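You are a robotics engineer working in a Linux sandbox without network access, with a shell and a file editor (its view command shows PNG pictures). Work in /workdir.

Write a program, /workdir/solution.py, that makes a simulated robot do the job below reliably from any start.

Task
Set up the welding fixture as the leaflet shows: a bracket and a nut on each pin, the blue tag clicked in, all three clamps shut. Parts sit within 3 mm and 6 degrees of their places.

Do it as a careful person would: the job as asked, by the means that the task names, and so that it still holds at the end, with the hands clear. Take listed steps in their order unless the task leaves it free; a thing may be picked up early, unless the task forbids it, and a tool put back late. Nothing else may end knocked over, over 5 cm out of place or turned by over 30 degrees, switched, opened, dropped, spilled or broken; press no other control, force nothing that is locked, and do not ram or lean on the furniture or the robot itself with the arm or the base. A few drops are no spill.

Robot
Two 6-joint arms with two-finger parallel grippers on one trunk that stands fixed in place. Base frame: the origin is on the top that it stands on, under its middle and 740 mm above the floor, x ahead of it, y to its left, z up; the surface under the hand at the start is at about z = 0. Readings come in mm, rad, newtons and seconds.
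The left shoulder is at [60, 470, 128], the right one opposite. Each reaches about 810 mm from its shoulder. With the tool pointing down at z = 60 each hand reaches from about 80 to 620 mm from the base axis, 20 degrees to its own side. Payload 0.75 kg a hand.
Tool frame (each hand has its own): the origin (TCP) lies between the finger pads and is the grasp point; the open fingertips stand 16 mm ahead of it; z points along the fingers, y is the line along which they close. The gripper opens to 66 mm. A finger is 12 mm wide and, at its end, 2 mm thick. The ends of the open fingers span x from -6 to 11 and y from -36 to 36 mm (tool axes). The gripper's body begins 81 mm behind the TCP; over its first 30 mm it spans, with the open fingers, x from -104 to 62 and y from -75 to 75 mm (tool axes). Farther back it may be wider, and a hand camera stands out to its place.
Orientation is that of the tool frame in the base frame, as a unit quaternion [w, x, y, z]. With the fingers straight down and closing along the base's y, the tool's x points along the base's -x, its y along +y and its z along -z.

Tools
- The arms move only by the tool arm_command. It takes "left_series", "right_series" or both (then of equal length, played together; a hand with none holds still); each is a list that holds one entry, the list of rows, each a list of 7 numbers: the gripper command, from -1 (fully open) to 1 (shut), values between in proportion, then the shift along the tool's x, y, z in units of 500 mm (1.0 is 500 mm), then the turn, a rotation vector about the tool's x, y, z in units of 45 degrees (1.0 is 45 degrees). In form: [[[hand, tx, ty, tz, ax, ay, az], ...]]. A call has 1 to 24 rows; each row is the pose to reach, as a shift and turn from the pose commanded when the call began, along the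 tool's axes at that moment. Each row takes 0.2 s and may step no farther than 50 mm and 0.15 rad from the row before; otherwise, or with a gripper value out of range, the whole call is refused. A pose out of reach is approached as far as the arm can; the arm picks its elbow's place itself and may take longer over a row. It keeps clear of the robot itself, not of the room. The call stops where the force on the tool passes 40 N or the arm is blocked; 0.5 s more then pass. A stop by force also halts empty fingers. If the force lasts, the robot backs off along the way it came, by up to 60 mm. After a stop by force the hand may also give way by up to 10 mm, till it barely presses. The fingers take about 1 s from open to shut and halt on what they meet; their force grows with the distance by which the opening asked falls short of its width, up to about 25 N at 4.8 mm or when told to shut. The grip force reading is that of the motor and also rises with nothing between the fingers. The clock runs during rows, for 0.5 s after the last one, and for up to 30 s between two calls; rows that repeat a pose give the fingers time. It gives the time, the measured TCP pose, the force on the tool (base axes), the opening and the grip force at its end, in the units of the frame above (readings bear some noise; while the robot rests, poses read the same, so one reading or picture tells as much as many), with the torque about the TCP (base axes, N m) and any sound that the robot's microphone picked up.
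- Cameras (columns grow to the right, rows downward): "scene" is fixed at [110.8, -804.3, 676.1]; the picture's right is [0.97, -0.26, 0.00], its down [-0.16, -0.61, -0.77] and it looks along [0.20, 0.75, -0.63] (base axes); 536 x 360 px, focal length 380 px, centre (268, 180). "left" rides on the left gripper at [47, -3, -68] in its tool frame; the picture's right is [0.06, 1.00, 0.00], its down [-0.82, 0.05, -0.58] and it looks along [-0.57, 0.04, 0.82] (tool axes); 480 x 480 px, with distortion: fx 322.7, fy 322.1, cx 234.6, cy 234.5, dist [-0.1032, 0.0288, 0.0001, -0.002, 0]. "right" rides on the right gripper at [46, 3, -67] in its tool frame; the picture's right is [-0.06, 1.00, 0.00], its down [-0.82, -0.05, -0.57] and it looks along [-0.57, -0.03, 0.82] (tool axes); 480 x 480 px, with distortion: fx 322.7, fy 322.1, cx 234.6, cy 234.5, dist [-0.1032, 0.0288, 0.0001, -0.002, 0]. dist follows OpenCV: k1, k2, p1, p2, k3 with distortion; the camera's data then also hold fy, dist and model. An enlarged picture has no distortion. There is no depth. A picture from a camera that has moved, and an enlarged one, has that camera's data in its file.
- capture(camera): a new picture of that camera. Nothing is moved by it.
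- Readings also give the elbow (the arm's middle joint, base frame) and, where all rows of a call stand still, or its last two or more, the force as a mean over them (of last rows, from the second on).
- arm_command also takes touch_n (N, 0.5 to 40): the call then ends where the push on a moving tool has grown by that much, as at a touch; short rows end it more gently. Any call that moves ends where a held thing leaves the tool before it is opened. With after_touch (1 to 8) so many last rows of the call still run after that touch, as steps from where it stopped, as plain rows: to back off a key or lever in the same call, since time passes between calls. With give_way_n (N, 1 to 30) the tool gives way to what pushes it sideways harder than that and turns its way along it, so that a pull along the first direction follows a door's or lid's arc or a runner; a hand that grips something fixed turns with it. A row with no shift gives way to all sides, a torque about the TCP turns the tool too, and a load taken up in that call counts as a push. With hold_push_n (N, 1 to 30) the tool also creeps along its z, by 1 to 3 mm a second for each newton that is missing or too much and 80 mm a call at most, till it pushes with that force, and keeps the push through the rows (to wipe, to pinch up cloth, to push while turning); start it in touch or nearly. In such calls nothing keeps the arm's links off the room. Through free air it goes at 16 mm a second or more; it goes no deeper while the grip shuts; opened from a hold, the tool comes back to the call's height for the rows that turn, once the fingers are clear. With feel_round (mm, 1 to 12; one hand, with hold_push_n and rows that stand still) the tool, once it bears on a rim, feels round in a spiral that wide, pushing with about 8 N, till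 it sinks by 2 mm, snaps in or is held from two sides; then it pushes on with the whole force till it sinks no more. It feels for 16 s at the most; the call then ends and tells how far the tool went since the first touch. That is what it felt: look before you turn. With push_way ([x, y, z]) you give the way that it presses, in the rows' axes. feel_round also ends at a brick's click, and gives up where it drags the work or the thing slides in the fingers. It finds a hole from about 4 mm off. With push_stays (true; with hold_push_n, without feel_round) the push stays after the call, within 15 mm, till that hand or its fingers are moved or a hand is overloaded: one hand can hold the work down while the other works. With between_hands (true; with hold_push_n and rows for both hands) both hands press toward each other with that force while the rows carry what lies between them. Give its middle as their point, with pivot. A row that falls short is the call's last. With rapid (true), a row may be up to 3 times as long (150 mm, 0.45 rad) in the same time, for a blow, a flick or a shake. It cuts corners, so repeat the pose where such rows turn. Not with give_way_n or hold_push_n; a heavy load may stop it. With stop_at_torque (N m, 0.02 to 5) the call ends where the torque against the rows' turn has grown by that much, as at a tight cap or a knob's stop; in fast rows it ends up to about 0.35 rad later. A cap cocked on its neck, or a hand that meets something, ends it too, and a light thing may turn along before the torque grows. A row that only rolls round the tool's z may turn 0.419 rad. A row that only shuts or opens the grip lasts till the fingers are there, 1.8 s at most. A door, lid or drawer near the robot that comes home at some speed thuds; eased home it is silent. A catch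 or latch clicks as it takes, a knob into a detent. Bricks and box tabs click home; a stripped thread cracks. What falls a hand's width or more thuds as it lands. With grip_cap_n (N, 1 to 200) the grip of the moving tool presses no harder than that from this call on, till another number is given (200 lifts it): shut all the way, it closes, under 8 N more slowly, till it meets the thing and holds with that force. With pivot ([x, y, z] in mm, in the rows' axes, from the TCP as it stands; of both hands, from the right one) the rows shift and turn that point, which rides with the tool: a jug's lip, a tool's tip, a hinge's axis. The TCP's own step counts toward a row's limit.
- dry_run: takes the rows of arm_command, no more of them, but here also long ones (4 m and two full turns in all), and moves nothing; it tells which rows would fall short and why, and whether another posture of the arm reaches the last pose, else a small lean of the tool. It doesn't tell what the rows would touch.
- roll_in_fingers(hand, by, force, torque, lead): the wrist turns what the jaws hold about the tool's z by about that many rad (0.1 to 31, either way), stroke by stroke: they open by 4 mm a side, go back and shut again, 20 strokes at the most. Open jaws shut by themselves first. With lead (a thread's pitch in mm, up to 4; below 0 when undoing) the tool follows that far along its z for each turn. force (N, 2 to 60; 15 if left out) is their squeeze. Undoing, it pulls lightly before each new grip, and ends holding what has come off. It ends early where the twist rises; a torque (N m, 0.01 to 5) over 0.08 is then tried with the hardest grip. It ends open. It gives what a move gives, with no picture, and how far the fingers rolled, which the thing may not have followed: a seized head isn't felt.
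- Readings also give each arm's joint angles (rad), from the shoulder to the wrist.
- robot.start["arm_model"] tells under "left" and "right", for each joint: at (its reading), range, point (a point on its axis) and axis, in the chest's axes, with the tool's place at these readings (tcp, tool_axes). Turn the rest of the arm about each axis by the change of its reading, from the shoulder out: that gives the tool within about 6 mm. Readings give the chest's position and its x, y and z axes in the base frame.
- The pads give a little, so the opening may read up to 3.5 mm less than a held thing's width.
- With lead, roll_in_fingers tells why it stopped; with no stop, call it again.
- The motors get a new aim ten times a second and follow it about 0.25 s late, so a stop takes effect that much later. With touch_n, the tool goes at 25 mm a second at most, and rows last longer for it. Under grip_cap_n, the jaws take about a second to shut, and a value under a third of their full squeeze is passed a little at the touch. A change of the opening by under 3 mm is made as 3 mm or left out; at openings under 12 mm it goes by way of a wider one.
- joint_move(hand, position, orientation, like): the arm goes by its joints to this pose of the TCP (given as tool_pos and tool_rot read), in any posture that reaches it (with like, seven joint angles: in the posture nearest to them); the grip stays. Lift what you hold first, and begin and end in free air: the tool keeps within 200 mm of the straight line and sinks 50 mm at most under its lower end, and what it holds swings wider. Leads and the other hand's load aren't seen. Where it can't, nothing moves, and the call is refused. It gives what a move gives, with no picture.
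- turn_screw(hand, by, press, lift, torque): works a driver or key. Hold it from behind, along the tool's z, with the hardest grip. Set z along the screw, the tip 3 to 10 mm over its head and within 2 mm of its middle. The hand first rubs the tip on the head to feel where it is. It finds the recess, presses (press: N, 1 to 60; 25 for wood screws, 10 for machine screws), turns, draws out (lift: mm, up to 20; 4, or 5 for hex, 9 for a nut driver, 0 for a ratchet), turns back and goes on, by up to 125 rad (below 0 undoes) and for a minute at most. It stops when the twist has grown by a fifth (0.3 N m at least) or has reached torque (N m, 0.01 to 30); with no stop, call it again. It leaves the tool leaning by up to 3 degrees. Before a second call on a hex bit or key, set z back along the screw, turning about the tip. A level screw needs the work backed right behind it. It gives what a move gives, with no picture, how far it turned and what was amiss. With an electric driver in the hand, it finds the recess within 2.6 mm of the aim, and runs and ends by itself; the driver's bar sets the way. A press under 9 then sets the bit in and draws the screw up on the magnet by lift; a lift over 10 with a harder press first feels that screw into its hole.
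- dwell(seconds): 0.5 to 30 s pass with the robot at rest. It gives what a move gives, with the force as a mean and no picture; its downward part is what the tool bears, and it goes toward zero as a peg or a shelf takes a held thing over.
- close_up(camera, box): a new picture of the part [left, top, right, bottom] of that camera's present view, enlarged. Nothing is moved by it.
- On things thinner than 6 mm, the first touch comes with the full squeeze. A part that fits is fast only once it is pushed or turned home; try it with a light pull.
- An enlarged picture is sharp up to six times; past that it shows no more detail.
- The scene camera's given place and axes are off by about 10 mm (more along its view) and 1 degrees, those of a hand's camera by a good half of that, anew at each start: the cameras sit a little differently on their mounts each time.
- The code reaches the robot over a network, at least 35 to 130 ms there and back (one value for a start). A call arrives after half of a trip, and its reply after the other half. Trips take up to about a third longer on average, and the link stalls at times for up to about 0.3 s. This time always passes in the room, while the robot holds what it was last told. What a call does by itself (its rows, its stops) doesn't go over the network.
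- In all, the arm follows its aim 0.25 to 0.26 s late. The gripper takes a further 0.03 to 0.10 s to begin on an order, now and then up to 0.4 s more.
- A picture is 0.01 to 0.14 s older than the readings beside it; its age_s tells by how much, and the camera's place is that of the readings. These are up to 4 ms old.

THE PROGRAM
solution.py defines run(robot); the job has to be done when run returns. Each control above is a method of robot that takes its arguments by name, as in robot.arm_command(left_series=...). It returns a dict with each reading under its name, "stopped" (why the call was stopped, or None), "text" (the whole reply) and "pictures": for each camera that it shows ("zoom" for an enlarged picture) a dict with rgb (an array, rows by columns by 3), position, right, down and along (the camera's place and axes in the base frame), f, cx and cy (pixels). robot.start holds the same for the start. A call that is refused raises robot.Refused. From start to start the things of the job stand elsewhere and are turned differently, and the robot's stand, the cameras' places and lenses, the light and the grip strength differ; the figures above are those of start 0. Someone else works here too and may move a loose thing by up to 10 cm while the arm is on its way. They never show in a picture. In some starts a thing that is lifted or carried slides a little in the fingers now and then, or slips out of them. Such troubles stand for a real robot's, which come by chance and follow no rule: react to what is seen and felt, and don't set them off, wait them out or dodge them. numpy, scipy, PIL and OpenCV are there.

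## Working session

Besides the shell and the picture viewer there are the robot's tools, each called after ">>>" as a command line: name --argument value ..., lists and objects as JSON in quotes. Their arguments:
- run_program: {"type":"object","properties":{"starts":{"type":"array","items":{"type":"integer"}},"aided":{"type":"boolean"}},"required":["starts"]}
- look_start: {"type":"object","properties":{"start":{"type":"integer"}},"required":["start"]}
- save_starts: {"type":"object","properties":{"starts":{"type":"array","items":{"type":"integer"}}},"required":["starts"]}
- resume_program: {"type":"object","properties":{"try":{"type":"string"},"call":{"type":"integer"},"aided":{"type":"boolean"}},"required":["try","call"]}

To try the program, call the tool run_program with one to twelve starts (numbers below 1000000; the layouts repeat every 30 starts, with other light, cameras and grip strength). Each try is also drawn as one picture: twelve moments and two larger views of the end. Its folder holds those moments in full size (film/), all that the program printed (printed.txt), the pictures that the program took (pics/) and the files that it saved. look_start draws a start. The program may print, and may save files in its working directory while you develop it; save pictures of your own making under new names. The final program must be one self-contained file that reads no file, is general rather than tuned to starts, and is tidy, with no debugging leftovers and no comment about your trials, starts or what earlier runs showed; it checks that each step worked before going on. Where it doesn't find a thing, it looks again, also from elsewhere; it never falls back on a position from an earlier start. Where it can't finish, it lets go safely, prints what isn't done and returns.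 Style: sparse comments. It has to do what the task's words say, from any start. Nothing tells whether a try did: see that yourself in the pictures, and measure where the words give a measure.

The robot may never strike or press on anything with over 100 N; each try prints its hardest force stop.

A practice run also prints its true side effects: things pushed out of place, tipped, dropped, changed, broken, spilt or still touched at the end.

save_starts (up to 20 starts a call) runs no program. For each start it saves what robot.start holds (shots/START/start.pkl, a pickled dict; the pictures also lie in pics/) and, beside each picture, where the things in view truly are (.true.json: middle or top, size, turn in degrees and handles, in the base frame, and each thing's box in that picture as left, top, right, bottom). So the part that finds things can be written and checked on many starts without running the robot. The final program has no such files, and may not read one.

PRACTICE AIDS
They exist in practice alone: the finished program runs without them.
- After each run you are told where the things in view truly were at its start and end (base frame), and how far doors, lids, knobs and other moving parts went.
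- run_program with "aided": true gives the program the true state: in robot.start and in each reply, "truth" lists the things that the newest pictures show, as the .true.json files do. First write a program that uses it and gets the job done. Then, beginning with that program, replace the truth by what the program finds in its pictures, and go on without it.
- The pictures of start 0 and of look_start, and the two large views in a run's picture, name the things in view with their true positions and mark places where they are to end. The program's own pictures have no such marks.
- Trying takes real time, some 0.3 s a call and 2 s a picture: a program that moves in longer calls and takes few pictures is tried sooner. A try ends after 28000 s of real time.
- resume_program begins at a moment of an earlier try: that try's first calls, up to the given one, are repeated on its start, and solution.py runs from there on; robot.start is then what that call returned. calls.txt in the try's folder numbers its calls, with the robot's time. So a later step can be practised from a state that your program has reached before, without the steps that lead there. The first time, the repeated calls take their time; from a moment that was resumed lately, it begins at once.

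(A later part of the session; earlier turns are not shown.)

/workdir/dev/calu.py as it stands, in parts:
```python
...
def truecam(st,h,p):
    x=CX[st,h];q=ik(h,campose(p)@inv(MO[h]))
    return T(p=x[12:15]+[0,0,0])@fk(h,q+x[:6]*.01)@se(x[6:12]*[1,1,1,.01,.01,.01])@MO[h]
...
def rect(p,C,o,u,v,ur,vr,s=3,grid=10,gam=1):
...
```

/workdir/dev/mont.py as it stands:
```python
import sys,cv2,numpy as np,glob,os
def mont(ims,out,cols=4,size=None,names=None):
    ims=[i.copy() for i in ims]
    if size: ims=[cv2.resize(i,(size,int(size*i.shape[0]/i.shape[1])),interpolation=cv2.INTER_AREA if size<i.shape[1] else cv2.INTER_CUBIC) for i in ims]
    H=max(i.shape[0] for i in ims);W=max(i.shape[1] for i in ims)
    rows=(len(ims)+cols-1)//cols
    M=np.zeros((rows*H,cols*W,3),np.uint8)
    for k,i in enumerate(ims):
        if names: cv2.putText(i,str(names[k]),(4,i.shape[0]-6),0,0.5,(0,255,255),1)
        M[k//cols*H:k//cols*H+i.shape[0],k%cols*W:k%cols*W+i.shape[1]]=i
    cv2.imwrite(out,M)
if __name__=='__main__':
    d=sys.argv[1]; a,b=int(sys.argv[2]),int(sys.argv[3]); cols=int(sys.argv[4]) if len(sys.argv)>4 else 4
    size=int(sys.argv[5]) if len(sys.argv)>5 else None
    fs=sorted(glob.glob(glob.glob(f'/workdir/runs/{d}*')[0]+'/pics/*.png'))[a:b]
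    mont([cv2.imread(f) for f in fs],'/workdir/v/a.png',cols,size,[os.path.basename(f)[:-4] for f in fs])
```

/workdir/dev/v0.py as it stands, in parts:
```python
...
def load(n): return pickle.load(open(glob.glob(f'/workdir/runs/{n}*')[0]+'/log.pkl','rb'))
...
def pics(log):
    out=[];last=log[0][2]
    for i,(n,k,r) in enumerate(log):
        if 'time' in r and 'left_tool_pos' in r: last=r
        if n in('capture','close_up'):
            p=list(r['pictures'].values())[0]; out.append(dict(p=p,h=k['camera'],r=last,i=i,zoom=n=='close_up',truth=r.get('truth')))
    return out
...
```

View /workdir/v/a.png

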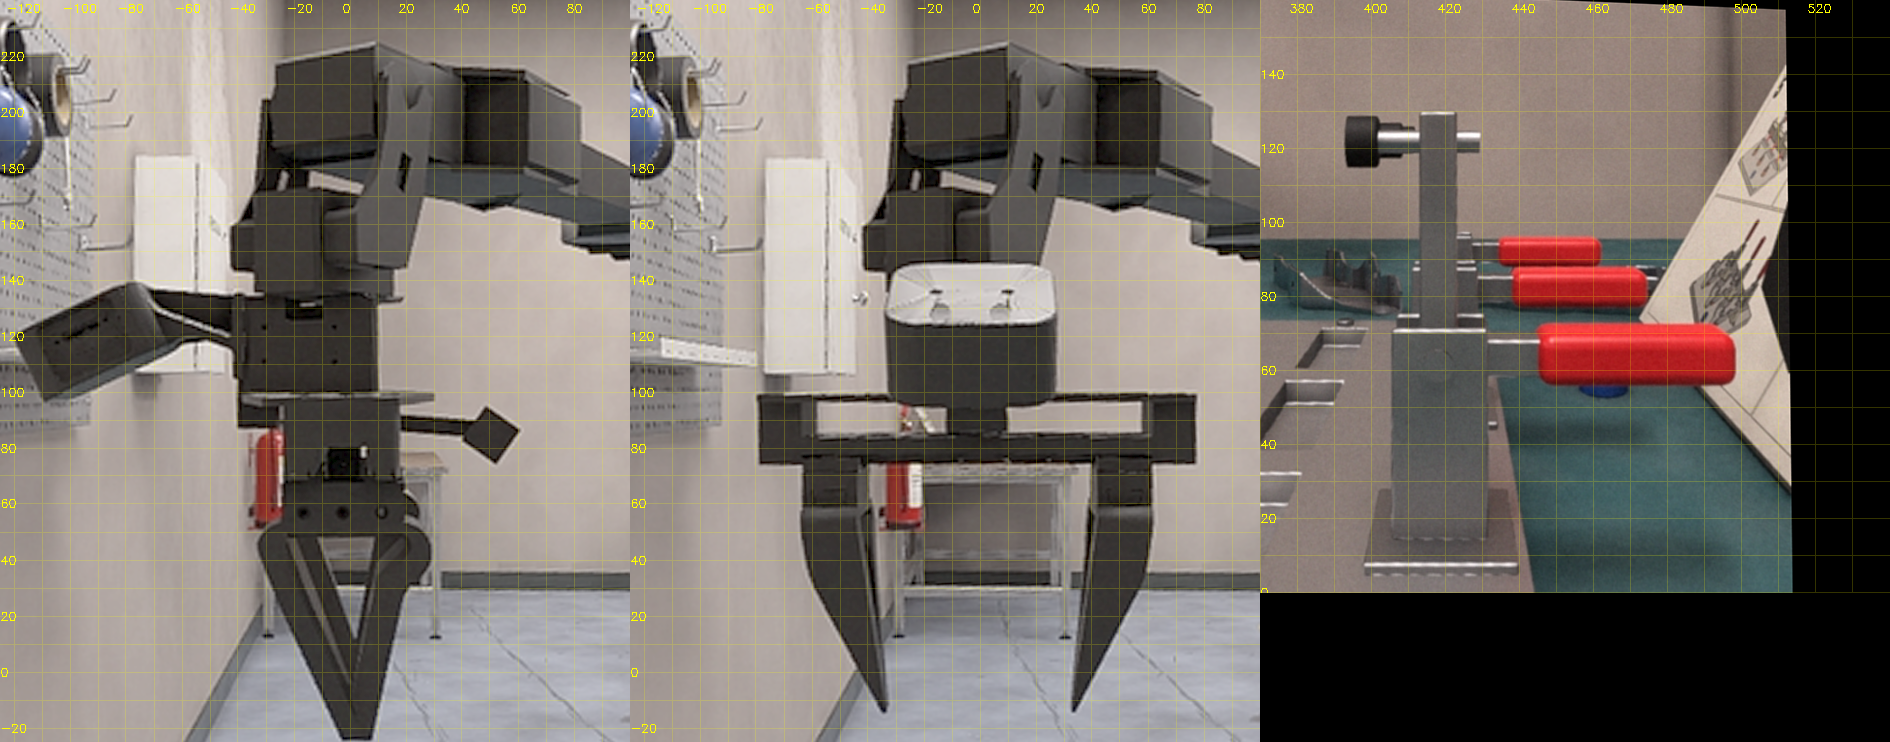

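>>> run_program --starts '[27]'

```text
start 27: the program ran to its end; ended at 64 s after 45 calls; force stops 0; side effects: none; picture: runs/010_start27/film.png
truly, at the start (base frame, mm): copper electrode middle [497.0, -169.0, 15.0], turned -23.0 degrees; black locating pin middle [210.0, -275.0, 31.0], turned -106.0 degrees; white rest block middle [450.0, -333.0, 21.0], turned -4.0 degrees; bracket blank middle [107.0, 247.0, 17.0], turned 123.0 degrees; copper electrode middle [126.0, -161.0, 15.0], turned 119.0 degrees; white rest block middle [219.0, -522.0, 21.0], turned -106.0 degrees; bracket blank middle [332.0, 325.0, 17.0], turned -65.0 degrees; copper electrode middle [59.0, -260.0, 15.0], turned -59.0 degrees; white rest block middle [403.0, -467.0, 21.0], turned 47.0 degrees; bracket blank middle [510.0, 292.0, 17.0], turned 166.0 degrees; blue data tag middle [504.0, 84.0, 13.0], turned -132.0 degrees; pin and nut holder middle [273.0, -274.0, 13.0], turned -106.0 degrees; right red clamp middle [454.0, -100.0, 79.0], turned to 90.0 degrees (shut 0.0, open 90.0); middle red clamp middle [454.0, 0.0, 79.0], turned to 90.0 degrees (shut 0.0, open 90.0); left red clamp middle [454.0, 100.0, 79.0], turned to 90.0 degrees (shut 0.0, open 90.0); leaflet middle [643.0, 11.0, 133.0], turned -91.0 degrees
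truly, at the end (base frame, mm): copper electrode middle [497.0, -169.0, 15.0], turned -23.0 degrees; black locating pin middle [210.0, -275.0, 31.0], turned -106.0 degrees; white rest block middle [450.0, -333.0, 21.0], turned -4.0 degrees; bracket blank middle [107.0, 247.0, 17.0], turned 123.0 degrees; copper electrode middle [126.0, -161.0, 15.0], turned 119.0 degrees; black locating pin middle [268.0, -291.0, 31.0], turned -106.0 degrees; white rest block middle [219.0, -522.0, 21.0], turned -106.0 degrees; bracket blank middle [332.0, 325.0, 17.0], turned -65.0 degrees; weld nut middle [278.0, -257.0, 24.0], turned -106.0 degrees; copper electrode middle [59.0, -260.0, 15.0], turned -59.0 degrees; black locating pin middle [326.0, -308.0, 31.0], turned -106.0 degrees; white rest block middle [403.0, -467.0, 21.0], turned 47.0 degrees; bracket blank middle [510.0, 292.0, 17.0], turned 166.0 degrees; weld nut middle [335.0, -273.0, 24.0], turned -106.0 degrees; blue data tag middle [504.0, 84.0, 13.0], turned -132.0 degrees; pin and nut holder middle [273.0, -274.0, 13.0], turned -106.0 degrees
truly, parts that move: right red clamp turns from 0 (shut) to 90 (open) degrees: 90 at the start, 90 to 90 on the way, 90 at the end; middle red clamp turns from 0 (shut) to 90 (open) degrees: 90 at the start, 90 to 90 on the way, 90 at the end; left red clamp turns from 0 (shut) to 90 (open) degrees: 90 at the start, 90 to 90 on the way, 90 at the end
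```

```bash
cd /workdir/dev; python3 - <<'E'
from calu import *
P=pics(load('010'));print(len(P))
ims=[cv2.rotate(P[i]['p']['rgb'][...,::-1],cv2.ROTATE_180) for i in (0,2)]
ims=[cv2.resize(ims[0][20:320,120:420],(600,600),interpolation=cv2.INTER_CUBIC),cv2.resize(ims[1],(600,600),interpolation=cv2.INTER_CUBIC)]
q=P[3];C=truecam(27,'right',q['p']);u=np.array([np.sin(1.29),-np.cos(1.29),0])
ims.append(rect(q['p'],C,(268-10,-291,0),u,ez,(-25,25),(10,65),11,5,gam=.6))
ims.append(cv2.resize(((P[4]['p']['rgb'][...,::-1]/255)**.6*255).astype(np.uint8),(600,600)))
mont(ims,'/workdir/v/a.png',2)
mont([q['p']['rgb'][:400,:,::-1] for q in P[5:]],'/workdir/v/b.png',5,384,range(5,30))
E
```

```text
19
```

View /workdir/v/a.png

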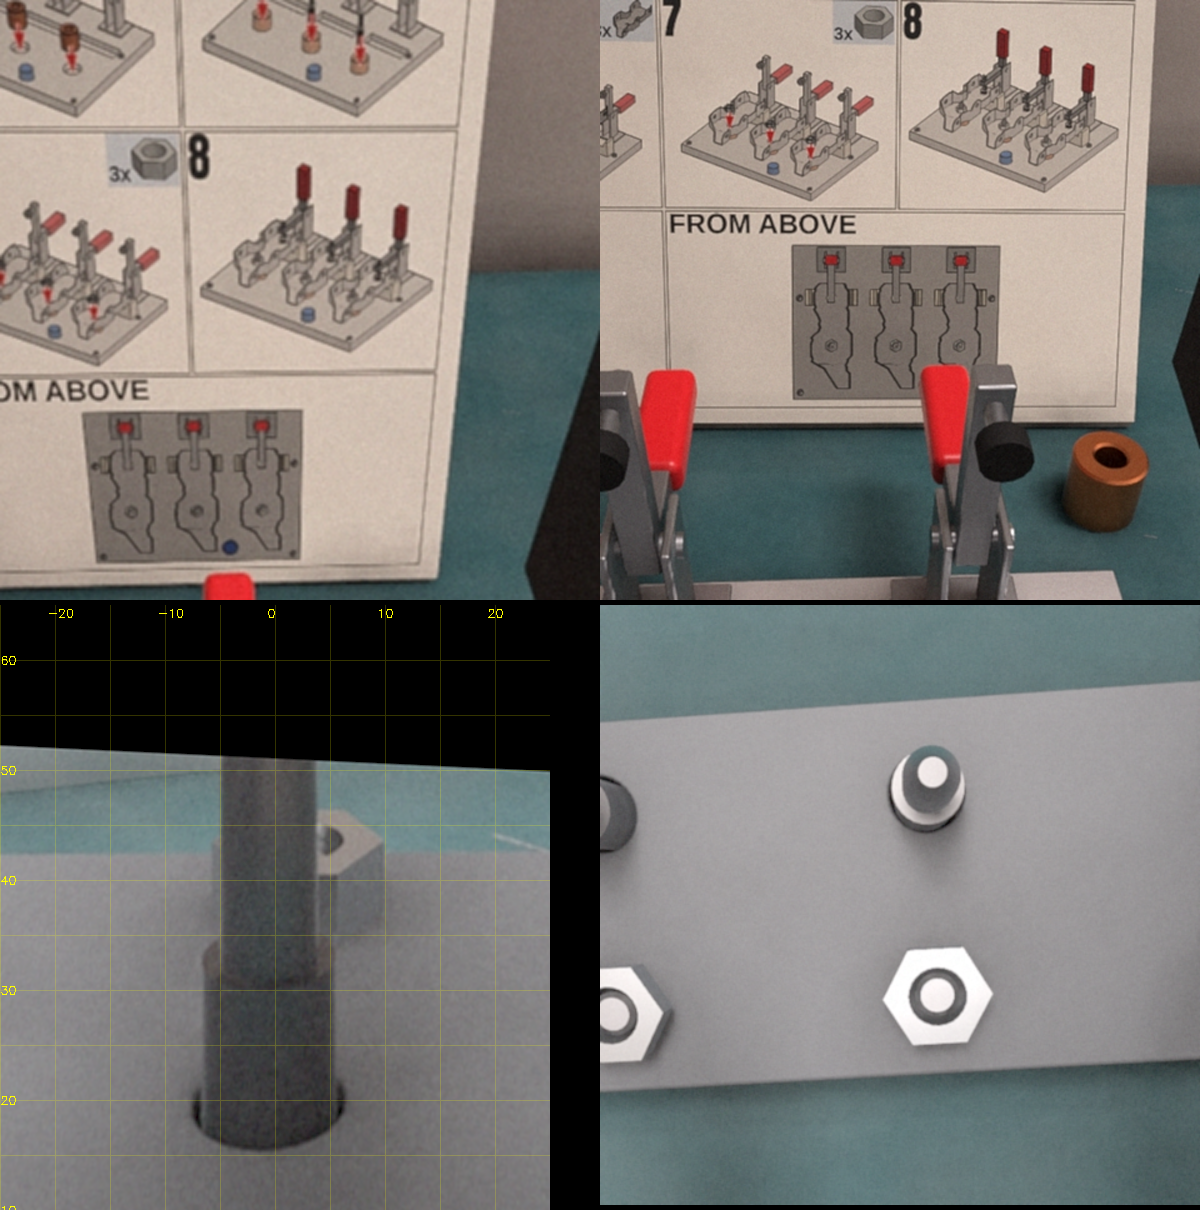

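View /workdir/v/b.png

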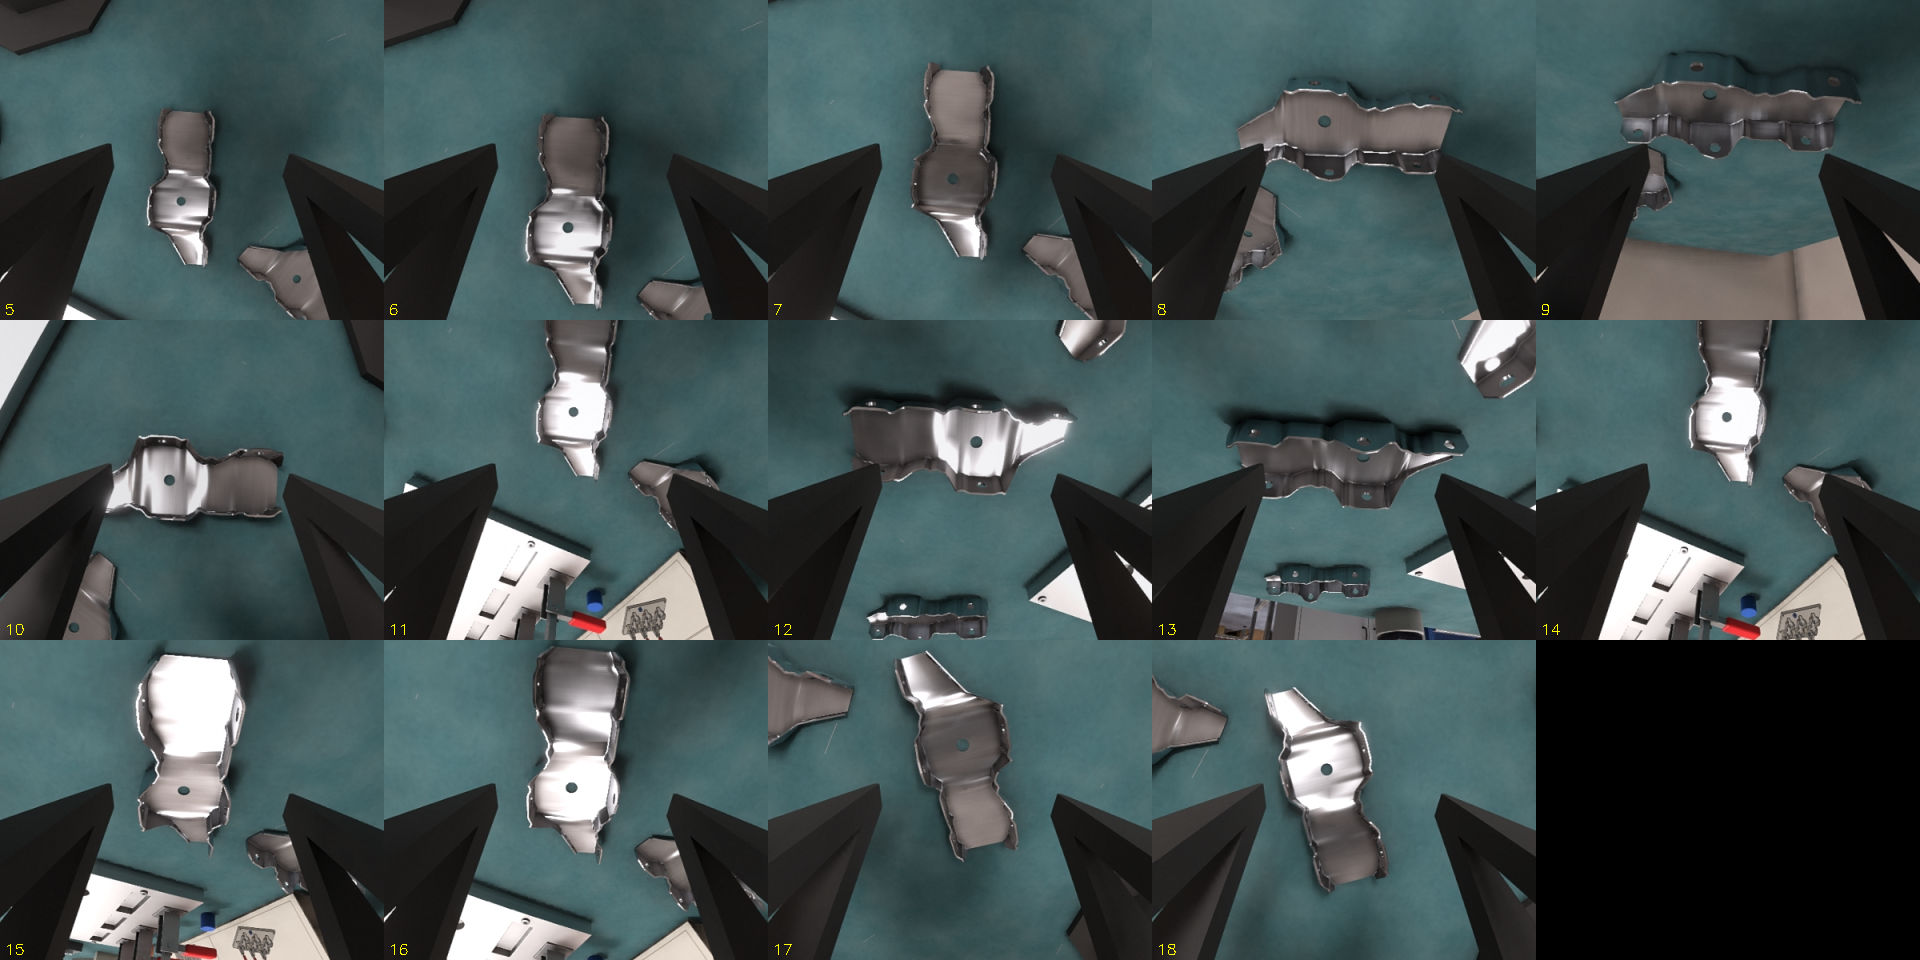

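```bash
cd /workdir; ls; ls dev runs; wc -l dev/*.py; cat solution.py | head -80
```

```text
dev
pics
runs
shots
solution.py
start0
v
dev:
__pycache__
cal1.pkl
cal1.py
cal2.py
cal3.py
calu.py
calx.pkl
cams006.pkl
fitplate.py
fitplate2.py
fr1.py
fr2.py
k0.py
mont.py
plate.py
v0.py

runs:
003_start1
004_start27
005_start27
006_start27
007_start14
007_start21
007_start23
007_start27
007_start28
007_start6
008_start27
009_start27
010_start27
   17 dev/cal1.py
   47 dev/cal2.py
    6 dev/cal3.py
   23 dev/calu.py
   82 dev/fitplate.py
   88 dev/fitplate2.py
   24 dev/fr1.py
    7 dev/fr2.py
   72 dev/k0.py
   16 dev/mont.py
   71 dev/plate.py
   47 dev/v0.py
  500 total
import sys; sys.path.insert(0,'/workdir/dev')
from calu import *
def run(robot):
    R=Rec(robot)
    try:
        a=Arm(R,'right');b=Arm(R,'left')
        A=lambda *k:a.go(cmd(27,'right',down(*k)),step=40,hold=4)
        B=lambda *k:b.go(cmd(27,'left',down(*k)),step=40,hold=4)
        A([300,-250,260],0);A([380,-100,260],0,.0);a.zoom([60,100,420,460])
        A([300,-60,260],0,0.3);a.zoom([0,0,480,480]);a.zoom([120,150,330,360])
        # pins
        A([300,-300,220],1.,0);A([255,-370,100],1.29,.3);A([255,-360,70],1.29,.45);a.zoom([140,80,340,280])
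        A([270,-290,160],1.29,0);A([278,-257,130],1.29,-.4);a.zoom([140,80,340,280])
        A([300,-350,250],0,0)
        # bracket
        for p,yaw,pit in [([332,325,200],-1.13,-.6),([322,345,150],-1.13,-.6),([342,305,150],-1.13,-.6),([300,310,130],.43,.1),([280,300,110],.43,.5),([350,333,150],.43,-.6),([332,325,200],-1.13,0),([350,333,130],-2.7,.0),([390,350,110],-2.7,.3),([332,325,200],-1.13,0),([310,380,110],-1.13,.3),([320,350,130],-1.13,0),([340,310,140],1.7,-.1),([320,340,140],1.7,-.5)]:
            B(p,yaw,pit);b.pic()
    finally: R.save()
```

```bash
cd /workdir; cat dev/k0.py dev/v0.py
```

```text
import numpy as np, pickle, math
from scipy.spatial.transform import Rotation as Ro
np.set_printoptions(precision=2,suppress=True,linewidth=200)
def rx(a): c,s=math.cos(a),math.sin(a); return np.array([[1,0,0],[0,c,-s],[0,s,c]])
def ry(a): c,s=math.cos(a),math.sin(a); return np.array([[c,0,s],[0,1,0],[-s,0,c]])
def rz(a): c,s=math.cos(a),math.sin(a); return np.array([[c,-s,0],[s,c,0],[0,0,1]])
def T(R=np.eye(3),p=(0,0,0)):
    M=np.eye(4);M[:3,:3]=R;M[:3,3]=p;return M
def inv(M): return T(M[:3,:3].T,-M[:3,:3].T@M[:3,3])
def rv(R): return Ro.from_matrix(R).as_rotvec()
def Rv(v): return Ro.from_rotvec(v).as_matrix()
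SH={'left':np.array([60,470,128.]),'right':np.array([60,-470,128.])}
SG={'left':np.array([-1,1,1,-1,1,-1.]),'right':np.ones(6)}
TOOL=ry(math.pi/2)
def fk(h,q):
    R=rz(q[0])@ry(q[1]); p=SH[h]+R@[59.55,0,300]
    R=R@ry(q[2]-math.pi/2); p=p+R@[300,0,0]
    R=R@rx(q[3])@ry(q[4])@rx(q[5]); p=p+R@[199.7,0,0]
    return T(R@TOOL,p)
def joints(r,h): return np.array(r[h+'_joint angles'])[[0,1,3,4,5,6]]*SG[h]
def pose(r,h):
    q=r[h+'_tool_rot']; return T(Ro.from_quat([*q[1:],q[0]]).as_matrix(),r[h+'_tool_pos'])
def down(p,yaw=0,pitch=0,roll=0):
    return T(rz(yaw)@ry(-pitch)@rx(roll)@np.diag([-1.,1,-1]),p)
class Rec:
    def __init__(s,robot): s.r=robot; s.log=[('start',{},robot.start)]; s.start=robot.start; s.Refused=robot.Refused
    def __getattr__(s,n):
        def f(**k):
            r=getattr(s.r,n)(**k); s.log.append((n,k,r)); return r
        return f
    def note(s,**k): s.log.append(('note',k,{}))
    def save(s): pickle.dump(s.log,open('log.pkl','wb'))
class Arm:
    def __init__(s,robot,h):
        s.r=robot;s.h=h;s.g=-1;s.last=robot.start;s.C=pose(s.last,h)
        s.jm(s.C,like=s.last[h+'_joint angles'])
    def jm(s,M,like=None):
        q=Ro.from_matrix(M[:3,:3]).as_quat()
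        k={} if like is None else dict(like=list(like))
        s.last=s.r.joint_move(hand=s.h,position=M[:3,3].tolist(),orientation=[q[3],*q[:3]],**k); s.C=M.copy(); return s.last
    def go(s,M,step=30,hold=2,g=None,**k):
        if g is not None: s.g=g
        D=inv(s.C)@M; w=rv(D[:3,:3]); n=max(1,int(math.ceil(max(np.linalg.norm(D[:3,3])/step,np.linalg.norm(w)/0.14))))
        if n+hold>24:
            s.go(s.C@T(Rv(w/2),D[:3,3]/2),step,0,**k); return s.go(M,step,hold,**k)
        rows=[[s.g,*(D[:3,3]*min(i,n)/n/500),*(w*min(i,n)/n/(math.pi/4))] for i in range(1,n+1+hold)]
        s.last=s.r.arm_command(**{s.h+'_series':[[[float(x) for x in r] for r in rows]]},**k); s.C=M.copy()
        if hasattr(s.r,'note'): s.r.note(h=s.h,C=M.copy())
        if s.last['stopped']: print('STOP',s.last['stopped'])
        return s.last
    def pic(s): return s.r.capture(camera=s.h)['pictures'][s.h]
    def zoom(s,box): return s.r.close_up(camera=s.h,box=list(box))['pictures']['zoom']
LO=np.array([-3.054,-1.815,0.035,-3.054,-1.8326,-3.054]);HI=np.array([3.054,1.2217,3.1067,3.054,2.199,3.054])
L1=math.hypot(59.55,300);A1=math.atan2(59.55,300)
def ik(h,M):
    w=M[:3,3]-199.7*M[:3,2]-SH[h];r=math.hypot(w[0],w[1]);d=math.hypot(r,w[2])
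    if d>L1+300-1: return None
    q0=math.atan2(w[1],w[0]);b=math.acos((L1**2+d*d-9e4)/(2*L1*d));e=math.acos((L1**2+9e4-d*d)/(600*L1))
    q1=math.atan2(r,w[2])-b-A1;q2=math.pi-e+A1
    W=(rz(q0)@ry(q1+q2-math.pi/2)).T@M[:3,:3]@TOOL.T
    return np.array([q0,q1,q2,math.atan2(W[1,0],-W[2,0]),math.acos(np.clip(W[0,0],-1,1)),math.atan2(W[0,1],W[0,2])])
MASS=[(1,.79,(20.7,0,226)),(2,.32,(106,0,0)),(3,.41,(251,7,0)),(4,.115,(47,0,10)),(5,.25,(109,0,4)),(5,.42,(94,0,34)),(5,.17,(140,0,0))]
def frames(h,q):
    R0=rz(q[0]);R1=R0@ry(q[1]);p1=SH[h];p2=p1+R1@[59.55,0,300];R2=R1@ry(q[2]-math.pi/2);R3=R2@rx(q[3]);p4=p2+R2@[300,0,0];R4=R3@ry(q[4]);R5=R4@rx(q[5])
    return [R0,R1,R2,R3,R4,R5],np.array([p1,p1,p2,p2,p4,p4]),np.array([R0[:,2],R1[:,1],R2[:,1],R3[:,0],R4[:,1],R5[:,0]])
def gravity(h,q):
    R,p,a=frames(h,q);tau=np.zeros(6)
    for j,m,c in MASS:
        x=p[j]+R[j]@c;d=x-p[:j+1];tau[:j+1]+=9.81e-3*m*(a[:j+1,1]*d[:,0]-a[:j+1,0]*d[:,1])
    return tau
def jac(h,q):
    R,p,a=frames(h,q);x=p[5]+R[5]@[199.7,0,0];return np.vstack([np.cross(a,x-p).T,a.T])
from k0 import *
import cv2,glob
from scipy import ndimage as ndi
from mont import mont
def load(n): return pickle.load(open(glob.glob(f'/workdir/runs/{n}*')[0]+'/log.pkl','rb'))
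def campose(p):
    R=np.array([p['right'],p['down'],p['along']]).T; u,_,v=np.linalg.svd(R); return T(u@v,p['position'])
def projc(p,X):
    x=X[...,0]/X[...,2];y=X[...,1]/X[...,2]
    if 'dist' in p:
        k1,k2,p1,p2,k3=p['dist'];r2=np.minimum(x*x+y*y,2.5);s=1+k1*r2+k2*r2*r2
        x,y=x*s+2*p1*x*y+p2*(r2+2*x*x),y*s+p1*(r2+2*y*y)+2*p2*x*y
    return np.stack([p['f']*x+p['cx'],p.get('fy',p['f'])*y+p['cy']],-1)
def app(M,X): return np.asarray(X)@M[:3,:3].T+M[:3,3]
def proj(p,C,X): return projc(p,app(inv(C),X))
def rays(p,uv):
    uv=np.asarray(uv,float).reshape(-1,2)
    K=np.array([[p['f'],0,p['cx']],[0,p.get('fy',p['f']),p['cy']],[0,0,1]])
    xy=cv2.undistortPointsIter(uv[:,None],K,np.array(p.get('dist',np.zeros(5)),float),None,None,(3,20,1e-6))[:,0]
    return np.c_[xy,np.ones(len(xy))]
def onz(p,C,uv,z):
    d=rays(p,uv)@C[:3,:3].T; return C[:3,3]+d*((z-C[2,3])/d[:,2])[:,None]
def pics(log):
    out=[];last=log[0][2]
    for i,(n,k,r) in enumerate(log):
        if 'time' in r and 'left_tool_pos' in r: last=r
        if n in('capture','close_up'):
            p=list(r['pictures'].values())[0]; out.append(dict(p=p,h=k['camera'],r=last,i=i,zoom=n=='close_up',truth=r.get('truth')))
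    return out
def se(x): return T(Rv(x[3:6]),x[:3])
def line(a,b,step=4,m=1.5):
    a=np.array(a,float);b=np.array(b,float);L=np.linalg.norm(b-a);d=(b-a)/L
    return a,b,L,d
def prep(p,s=0.7):
    if 'F' not in p: p['F']=cv2.GaussianBlur(p['rgb'].astype(np.float32),(0,0),s)
    return p['F']
def profiles(F,uv,n,R,st=0.5,tw=(-1,0,1)):
    s=np.arange(-R,R+1e-6,st); t=np.stack([-n[:,1],n[:,0]],1); acc=0
    for w in tw:
        q=(uv+w*t)[:,None,:]+s[None,:,None]*n[:,None,:]
        acc=acc+cv2.remap(F,q[...,0].astype(np.float32),q[...,1].astype(np.float32),cv2.INTER_LINEAR,borderMode=cv2.BORDER_REPLICATE)
    return s,acc/len(tw)
def peak(s,g,sig):
    lm=np.zeros_like(g); lm[:,1:-1]=np.where((g[:,1:-1]>=g[:,:-2])&(g[:,1:-1]>g[:,2:]),g[:,1:-1],0)
    k=np.clip(np.argmax(lm*np.exp(-0.5*(s/sig)**2),1),1,len(s)-2); i=np.arange(len(g))
    a,b,c=g[i,k-1],g[i,k],g[i,k+1]
    return s[k]+np.clip(0.5*(a-c)/np.minimum(a-2*b+c,-1e-6),-1,1)*(s[1]-s[0]),lm[i,k]
```

```bash
cd /workdir; cat dev/plate.py dev/calu.py dev/mont.py
```

```text
from v0 import *
ZP=20
def plate_model():
    X=[];D=[];N=[];K=[]
    def seg(a,b,nrm,k,n):
        a=np.array(a,float);b=np.array(b,float);t=(np.arange(n)+1)/(n+1)
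        X.append(a+t[:,None]*(b-a));D.append(np.tile((b-a)/np.linalg.norm(b-a),(n,1)));N.append(np.tile(nrm,(n,1)));K.append(np.full(n,k))
    def circ(c,r,k):
        a=np.arange(32)*np.pi/16;u=np.c_[np.cos(a),np.sin(a),0*a]
        X.append(np.array(c)+r*u);D.append(np.c_[-u[:,1],u[:,0],0*a]);N.append(-u);K.append(np.full(32,k))
    xf,xb,w,z=-85,155,160,ZP
    seg((xf,-w,z),(xf,w,z),(-1,0,0),0,60);seg((xb,-w,z),(xb,w,z),(1,0,0),0,50);seg((xf,-w,z),(xb,-w,z),(0,-1,0),0,45);seg((xf,w,z),(xb,w,z),(0,1,0),0,45)
    circ((-62,-50.2,z),12.8,1)
    for y in(-100.2,-0.2,99.8):
        circ((0,y,z),15.8,1);s0,s1,ya,yb=62,87.2,y-40.2,y+40.2
        seg((s0,ya,z),(s0,yb,z),(1,0,0),1,16);seg((s1,ya,z),(s1,yb,z),(-1,0,0),1,16)
        seg((s0,ya,z),(s1,ya,z),(0,1,0),1,6);seg((s0,yb,z),(s1,yb,z),(0,-1,0),1,6)
    return list(map(np.concatenate,(X,D,N,K)))
PM=plate_model()
def tealness(rgb):
    F=cv2.GaussianBlur(rgb.astype(np.float32),(0,0),1.2);return (F[...,1]-F[...,0])/(F[...,1]+F[...,0]+12)
def fmask():
    m=np.zeros((480,480),np.uint8)
    cv2.fillPoly(m,[np.array([(0,195),(90,140),(170,135),(175,240),(85,480),(0,480)]),np.array([(480,195),(390,140),(310,135),(305,240),(390,480),(480,480)])],1);return m>0
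FM=fmask()
def find_plate(views):
    s=4;xs=np.arange(-100,750,s);ys=np.arange(-450,450,s);G=np.stack(np.meshgrid(xs,ys,indexing='ij'),-1)
    A=np.zeros(G.shape[:2],np.float32);Rd=A.copy()
    for p,C in views:
        t=tealness(p['rgb']);f=p['rgb'].astype(np.float32)
        ref=np.percentile(t[~FM],80);m=np.where(t<ref-0.13,1,-1).astype(np.float32);m[FM]=0
        red=((f[...,0]>2.6*f[...,1])&(f[...,0]>2.2*f[...,2])&(f[...,0]>60)).astype(np.float32)
        for im,z,out in((m,ZP,A),(red,66,Rd)):
            Xc=app(inv(C),np.dstack([G,np.full(G.shape[:2],z)]));uv=projc(p,Xc).astype(np.float32)
            out+=cv2.remap(im,uv[...,0],uv[...,1],cv2.INTER_LINEAR)*(Xc[...,2]>50)
    A=np.clip(A,-1,1);Rd=cv2.dilate(np.clip(Rd,0,1),np.ones((5,5)));best=(-1e9,)
    k=np.stack(np.meshgrid(np.arange(-65,66)*s,np.arange(-65,66)*s,indexing='ij'),-1)
    for a in np.radians(np.arange(-30,31,2)):
        u=k@rz(a)[:2,:2];d=np.maximum(abs(u[...,0]-35)-120,abs(u[...,1])-160)
        K=np.where(d<0,np.where(d>-30,1,.4),np.where((d<25)&(u[...,0]<150),-1,0)).astype(np.float32)
        H=((abs(u[...,0]-200)<28)&(abs((u[...,1]+50)%100-50)<8)&(abs(u[...,1])<120)).astype(np.float32)
        S=cv2.filter2D(A,-1,K,borderType=0)/abs(K).sum()+.3*cv2.filter2D(Rd,-1,H,borderType=0)/H.sum()
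        i=np.unravel_index(S.argmax(),S.shape)
        if S[i]>best[0]:best=(S[i],xs[i[0]],ys[i[1]],a)
    return best
def measure(p,C,R):
    X,D,N,K=PM; F=prep(p)
    Xc=app(inv(C),X);uv=projc(p,Xc);t=proj(p,C,X+0.1*D)-uv;t/=np.linalg.norm(t,axis=1)[:,None];n=np.c_[-t[:,1],t[:,0]]
    v=C[:3,3]-X;face=(v*N).sum(1)/np.linalg.norm(v,axis=1)
    ok=(Xc[:,2]>20)&(uv>4).all(1)&(uv<475).all(1)&((K==0)|(face>0.12))
    s,pr=profiles(F,uv,n,R+1.5)
    gr=np.linalg.norm(np.gradient(pr,s,axis=1),axis=2)/1.73
    d,a=peak(s,gr,R/1.5)
    ok&=(a>2.5)&(pr.max(2).min(1)>np.where(K==0,30,38))&~((pr.max(2).min(1)<48)&FM[np.clip(uv[:,1],0,479).astype(int),np.clip(uv[:,0],0,479).astype(int)])
    return X[ok],(uv+d[:,None]*n)[ok],n[ok]
def coarse(p,C,rng=24):
    X,D,N,K=PM;F=cv2.GaussianBlur(p['rgb'].astype(np.float32),(0,0),1.5)
    G=np.sqrt(sum(cv2.Sobel(F[...,c],-1,1,0)**2+cv2.Sobel(F[...,c],-1,0,1)**2 for c in range(3)))
    G=np.minimum(G,80);G[(cv2.erode(F.max(2),np.ones((9,9)))<48)&FM]=15;G=cv2.GaussianBlur(G,(0,0),1.5)
    r=np.arange(-rng,rng+1,2.);S=np.stack(np.meshgrid(r,r,[-20,-10,0,10]),-1).reshape(-1,3)
    uv=proj(p,C,X[None,::2]-S[:,None]).astype(np.float32)
    sc=cv2.remap(G,uv[...,0],uv[...,1],cv2.INTER_LINEAR,borderValue=15).mean(1)
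    return T(p=S[sc.argmax()])@C
def track(p,C,Rs=(9,7,5,4,3,2,2)):
    for R in Rs:
        X,q,n=measure(p,C,R)
        for it in range(3):
            f=lambda x:((proj(p,C@se(x),X)-q)*n).sum(1)
            r=f(np.zeros(6));J=np.stack([(f(e*1e-4)-r)/1e-4 for e in np.eye(6)],1);w=1/(1+(r/(R/5))**2)
            H=J.T@(J*w[:,None])+np.diag([.01]*3+[1000]*3);C=C@se(-np.linalg.solve(H,J.T@(w*r)))
    return C,H,np.median(abs(r)),len(r)
from v0 import *
CX,MO=pickle.load(open('/workdir/dev/calx.pkl','rb'))
def truecam(st,h,p):
    x=CX[st,h];q=ik(h,campose(p)@inv(MO[h]))
    return T(p=x[12:15]+[0,0,0])@fk(h,q+x[:6]*.01)@se(x[6:12]*[1,1,1,.01,.01,.01])@MO[h]
def truetool(st,h,M):
    x=CX[st,h];return T(p=x[12:15])@fk(h,ik(h,M)+x[:6]*.01)
def cmd(st,h,M):
    x=CX[st,h];return fk(h,ik(h,T(p=-x[12:15])@M)-x[:6]*.01)
def mount(st,h): return se(CX[st,h][6:12]*[1,1,1,.01,.01,.01])@MO[h]
def rect(p,C,o,u,v,ur,vr,s=3,grid=10,gam=1):
    U,V=np.meshgrid(np.arange(ur[0],ur[1],1/s),np.arange(vr[1],vr[0],-1/s));X=np.array(o)+U[...,None]*u+V[...,None]*v
    uv=proj(p,C,X).astype(np.float32);im=cv2.remap(p['rgb'][...,::-1],uv[...,0],uv[...,1],cv2.INTER_CUBIC)
    im=((im/255.)**gam*255).astype(np.uint8);g=im.copy()
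    for a in range(-(-ur[0]//grid)*grid,ur[1],grid):
        x=int((a-ur[0])*s);cv2.line(g,(x,0),(x,9999),(0,255,255),1)
    for a in range(-(-vr[0]//grid)*grid,vr[1],grid):
        y=int((vr[1]-a)*s);cv2.line(g,(0,y),(9999,y),(0,255,255),1)
    im=cv2.addWeighted(im,.8,g,.2,0)
    for a in range(-(-ur[0]//(2*grid))*2*grid,ur[1],2*grid): cv2.putText(im,str(a),(int((a-ur[0])*s)-8,12),0,.4,(0,255,255),1)
    for a in range(-(-vr[0]//(2*grid))*2*grid,vr[1],2*grid): cv2.putText(im,str(a),(0,int((vr[1]-a)*s)+4),0,.4,(0,255,255),1)
    return im
ex,ey,ez=np.eye(3)
import sys,cv2,numpy as np,glob,os
def mont(ims,out,cols=4,size=None,names=None):
    ims=[i.copy() for i in ims]
    if size: ims=[cv2.resize(i,(size,int(size*i.shape[0]/i.shape[1])),interpolation=cv2.INTER_AREA if size<i.shape[1] else cv2.INTER_CUBIC) for i in ims]
    H=max(i.shape[0] for i in ims);W=max(i.shape[1] for i in ims)
    rows=(len(ims)+cols-1)//cols
    M=np.zeros((rows*H,cols*W,3),np.uint8)
    for k,i in enumerate(ims):
        if names: cv2.putText(i,str(names[k]),(4,i.shape[0]-6),0,0.5,(0,255,255),1)
        M[k//cols*H:k//cols*H+i.shape[0],k%cols*W:k%cols*W+i.shape[1]]=i
    cv2.imwrite(out,M)
if __name__=='__main__':
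    d=sys.argv[1]; a,b=int(sys.argv[2]),int(sys.argv[3]); cols=int(sys.argv[4]) if len(sys.argv)>4 else 4
    size=int(sys.argv[5]) if len(sys.argv)>5 else None
    fs=sorted(glob.glob(glob.glob(f'/workdir/runs/{d}*')[0]+'/pics/*.png'))[a:b]
    mont([cv2.imread(f) for f in fs],'/workdir/v/a.png',cols,size,[os.path.basename(f)[:-4] for f in fs])
```

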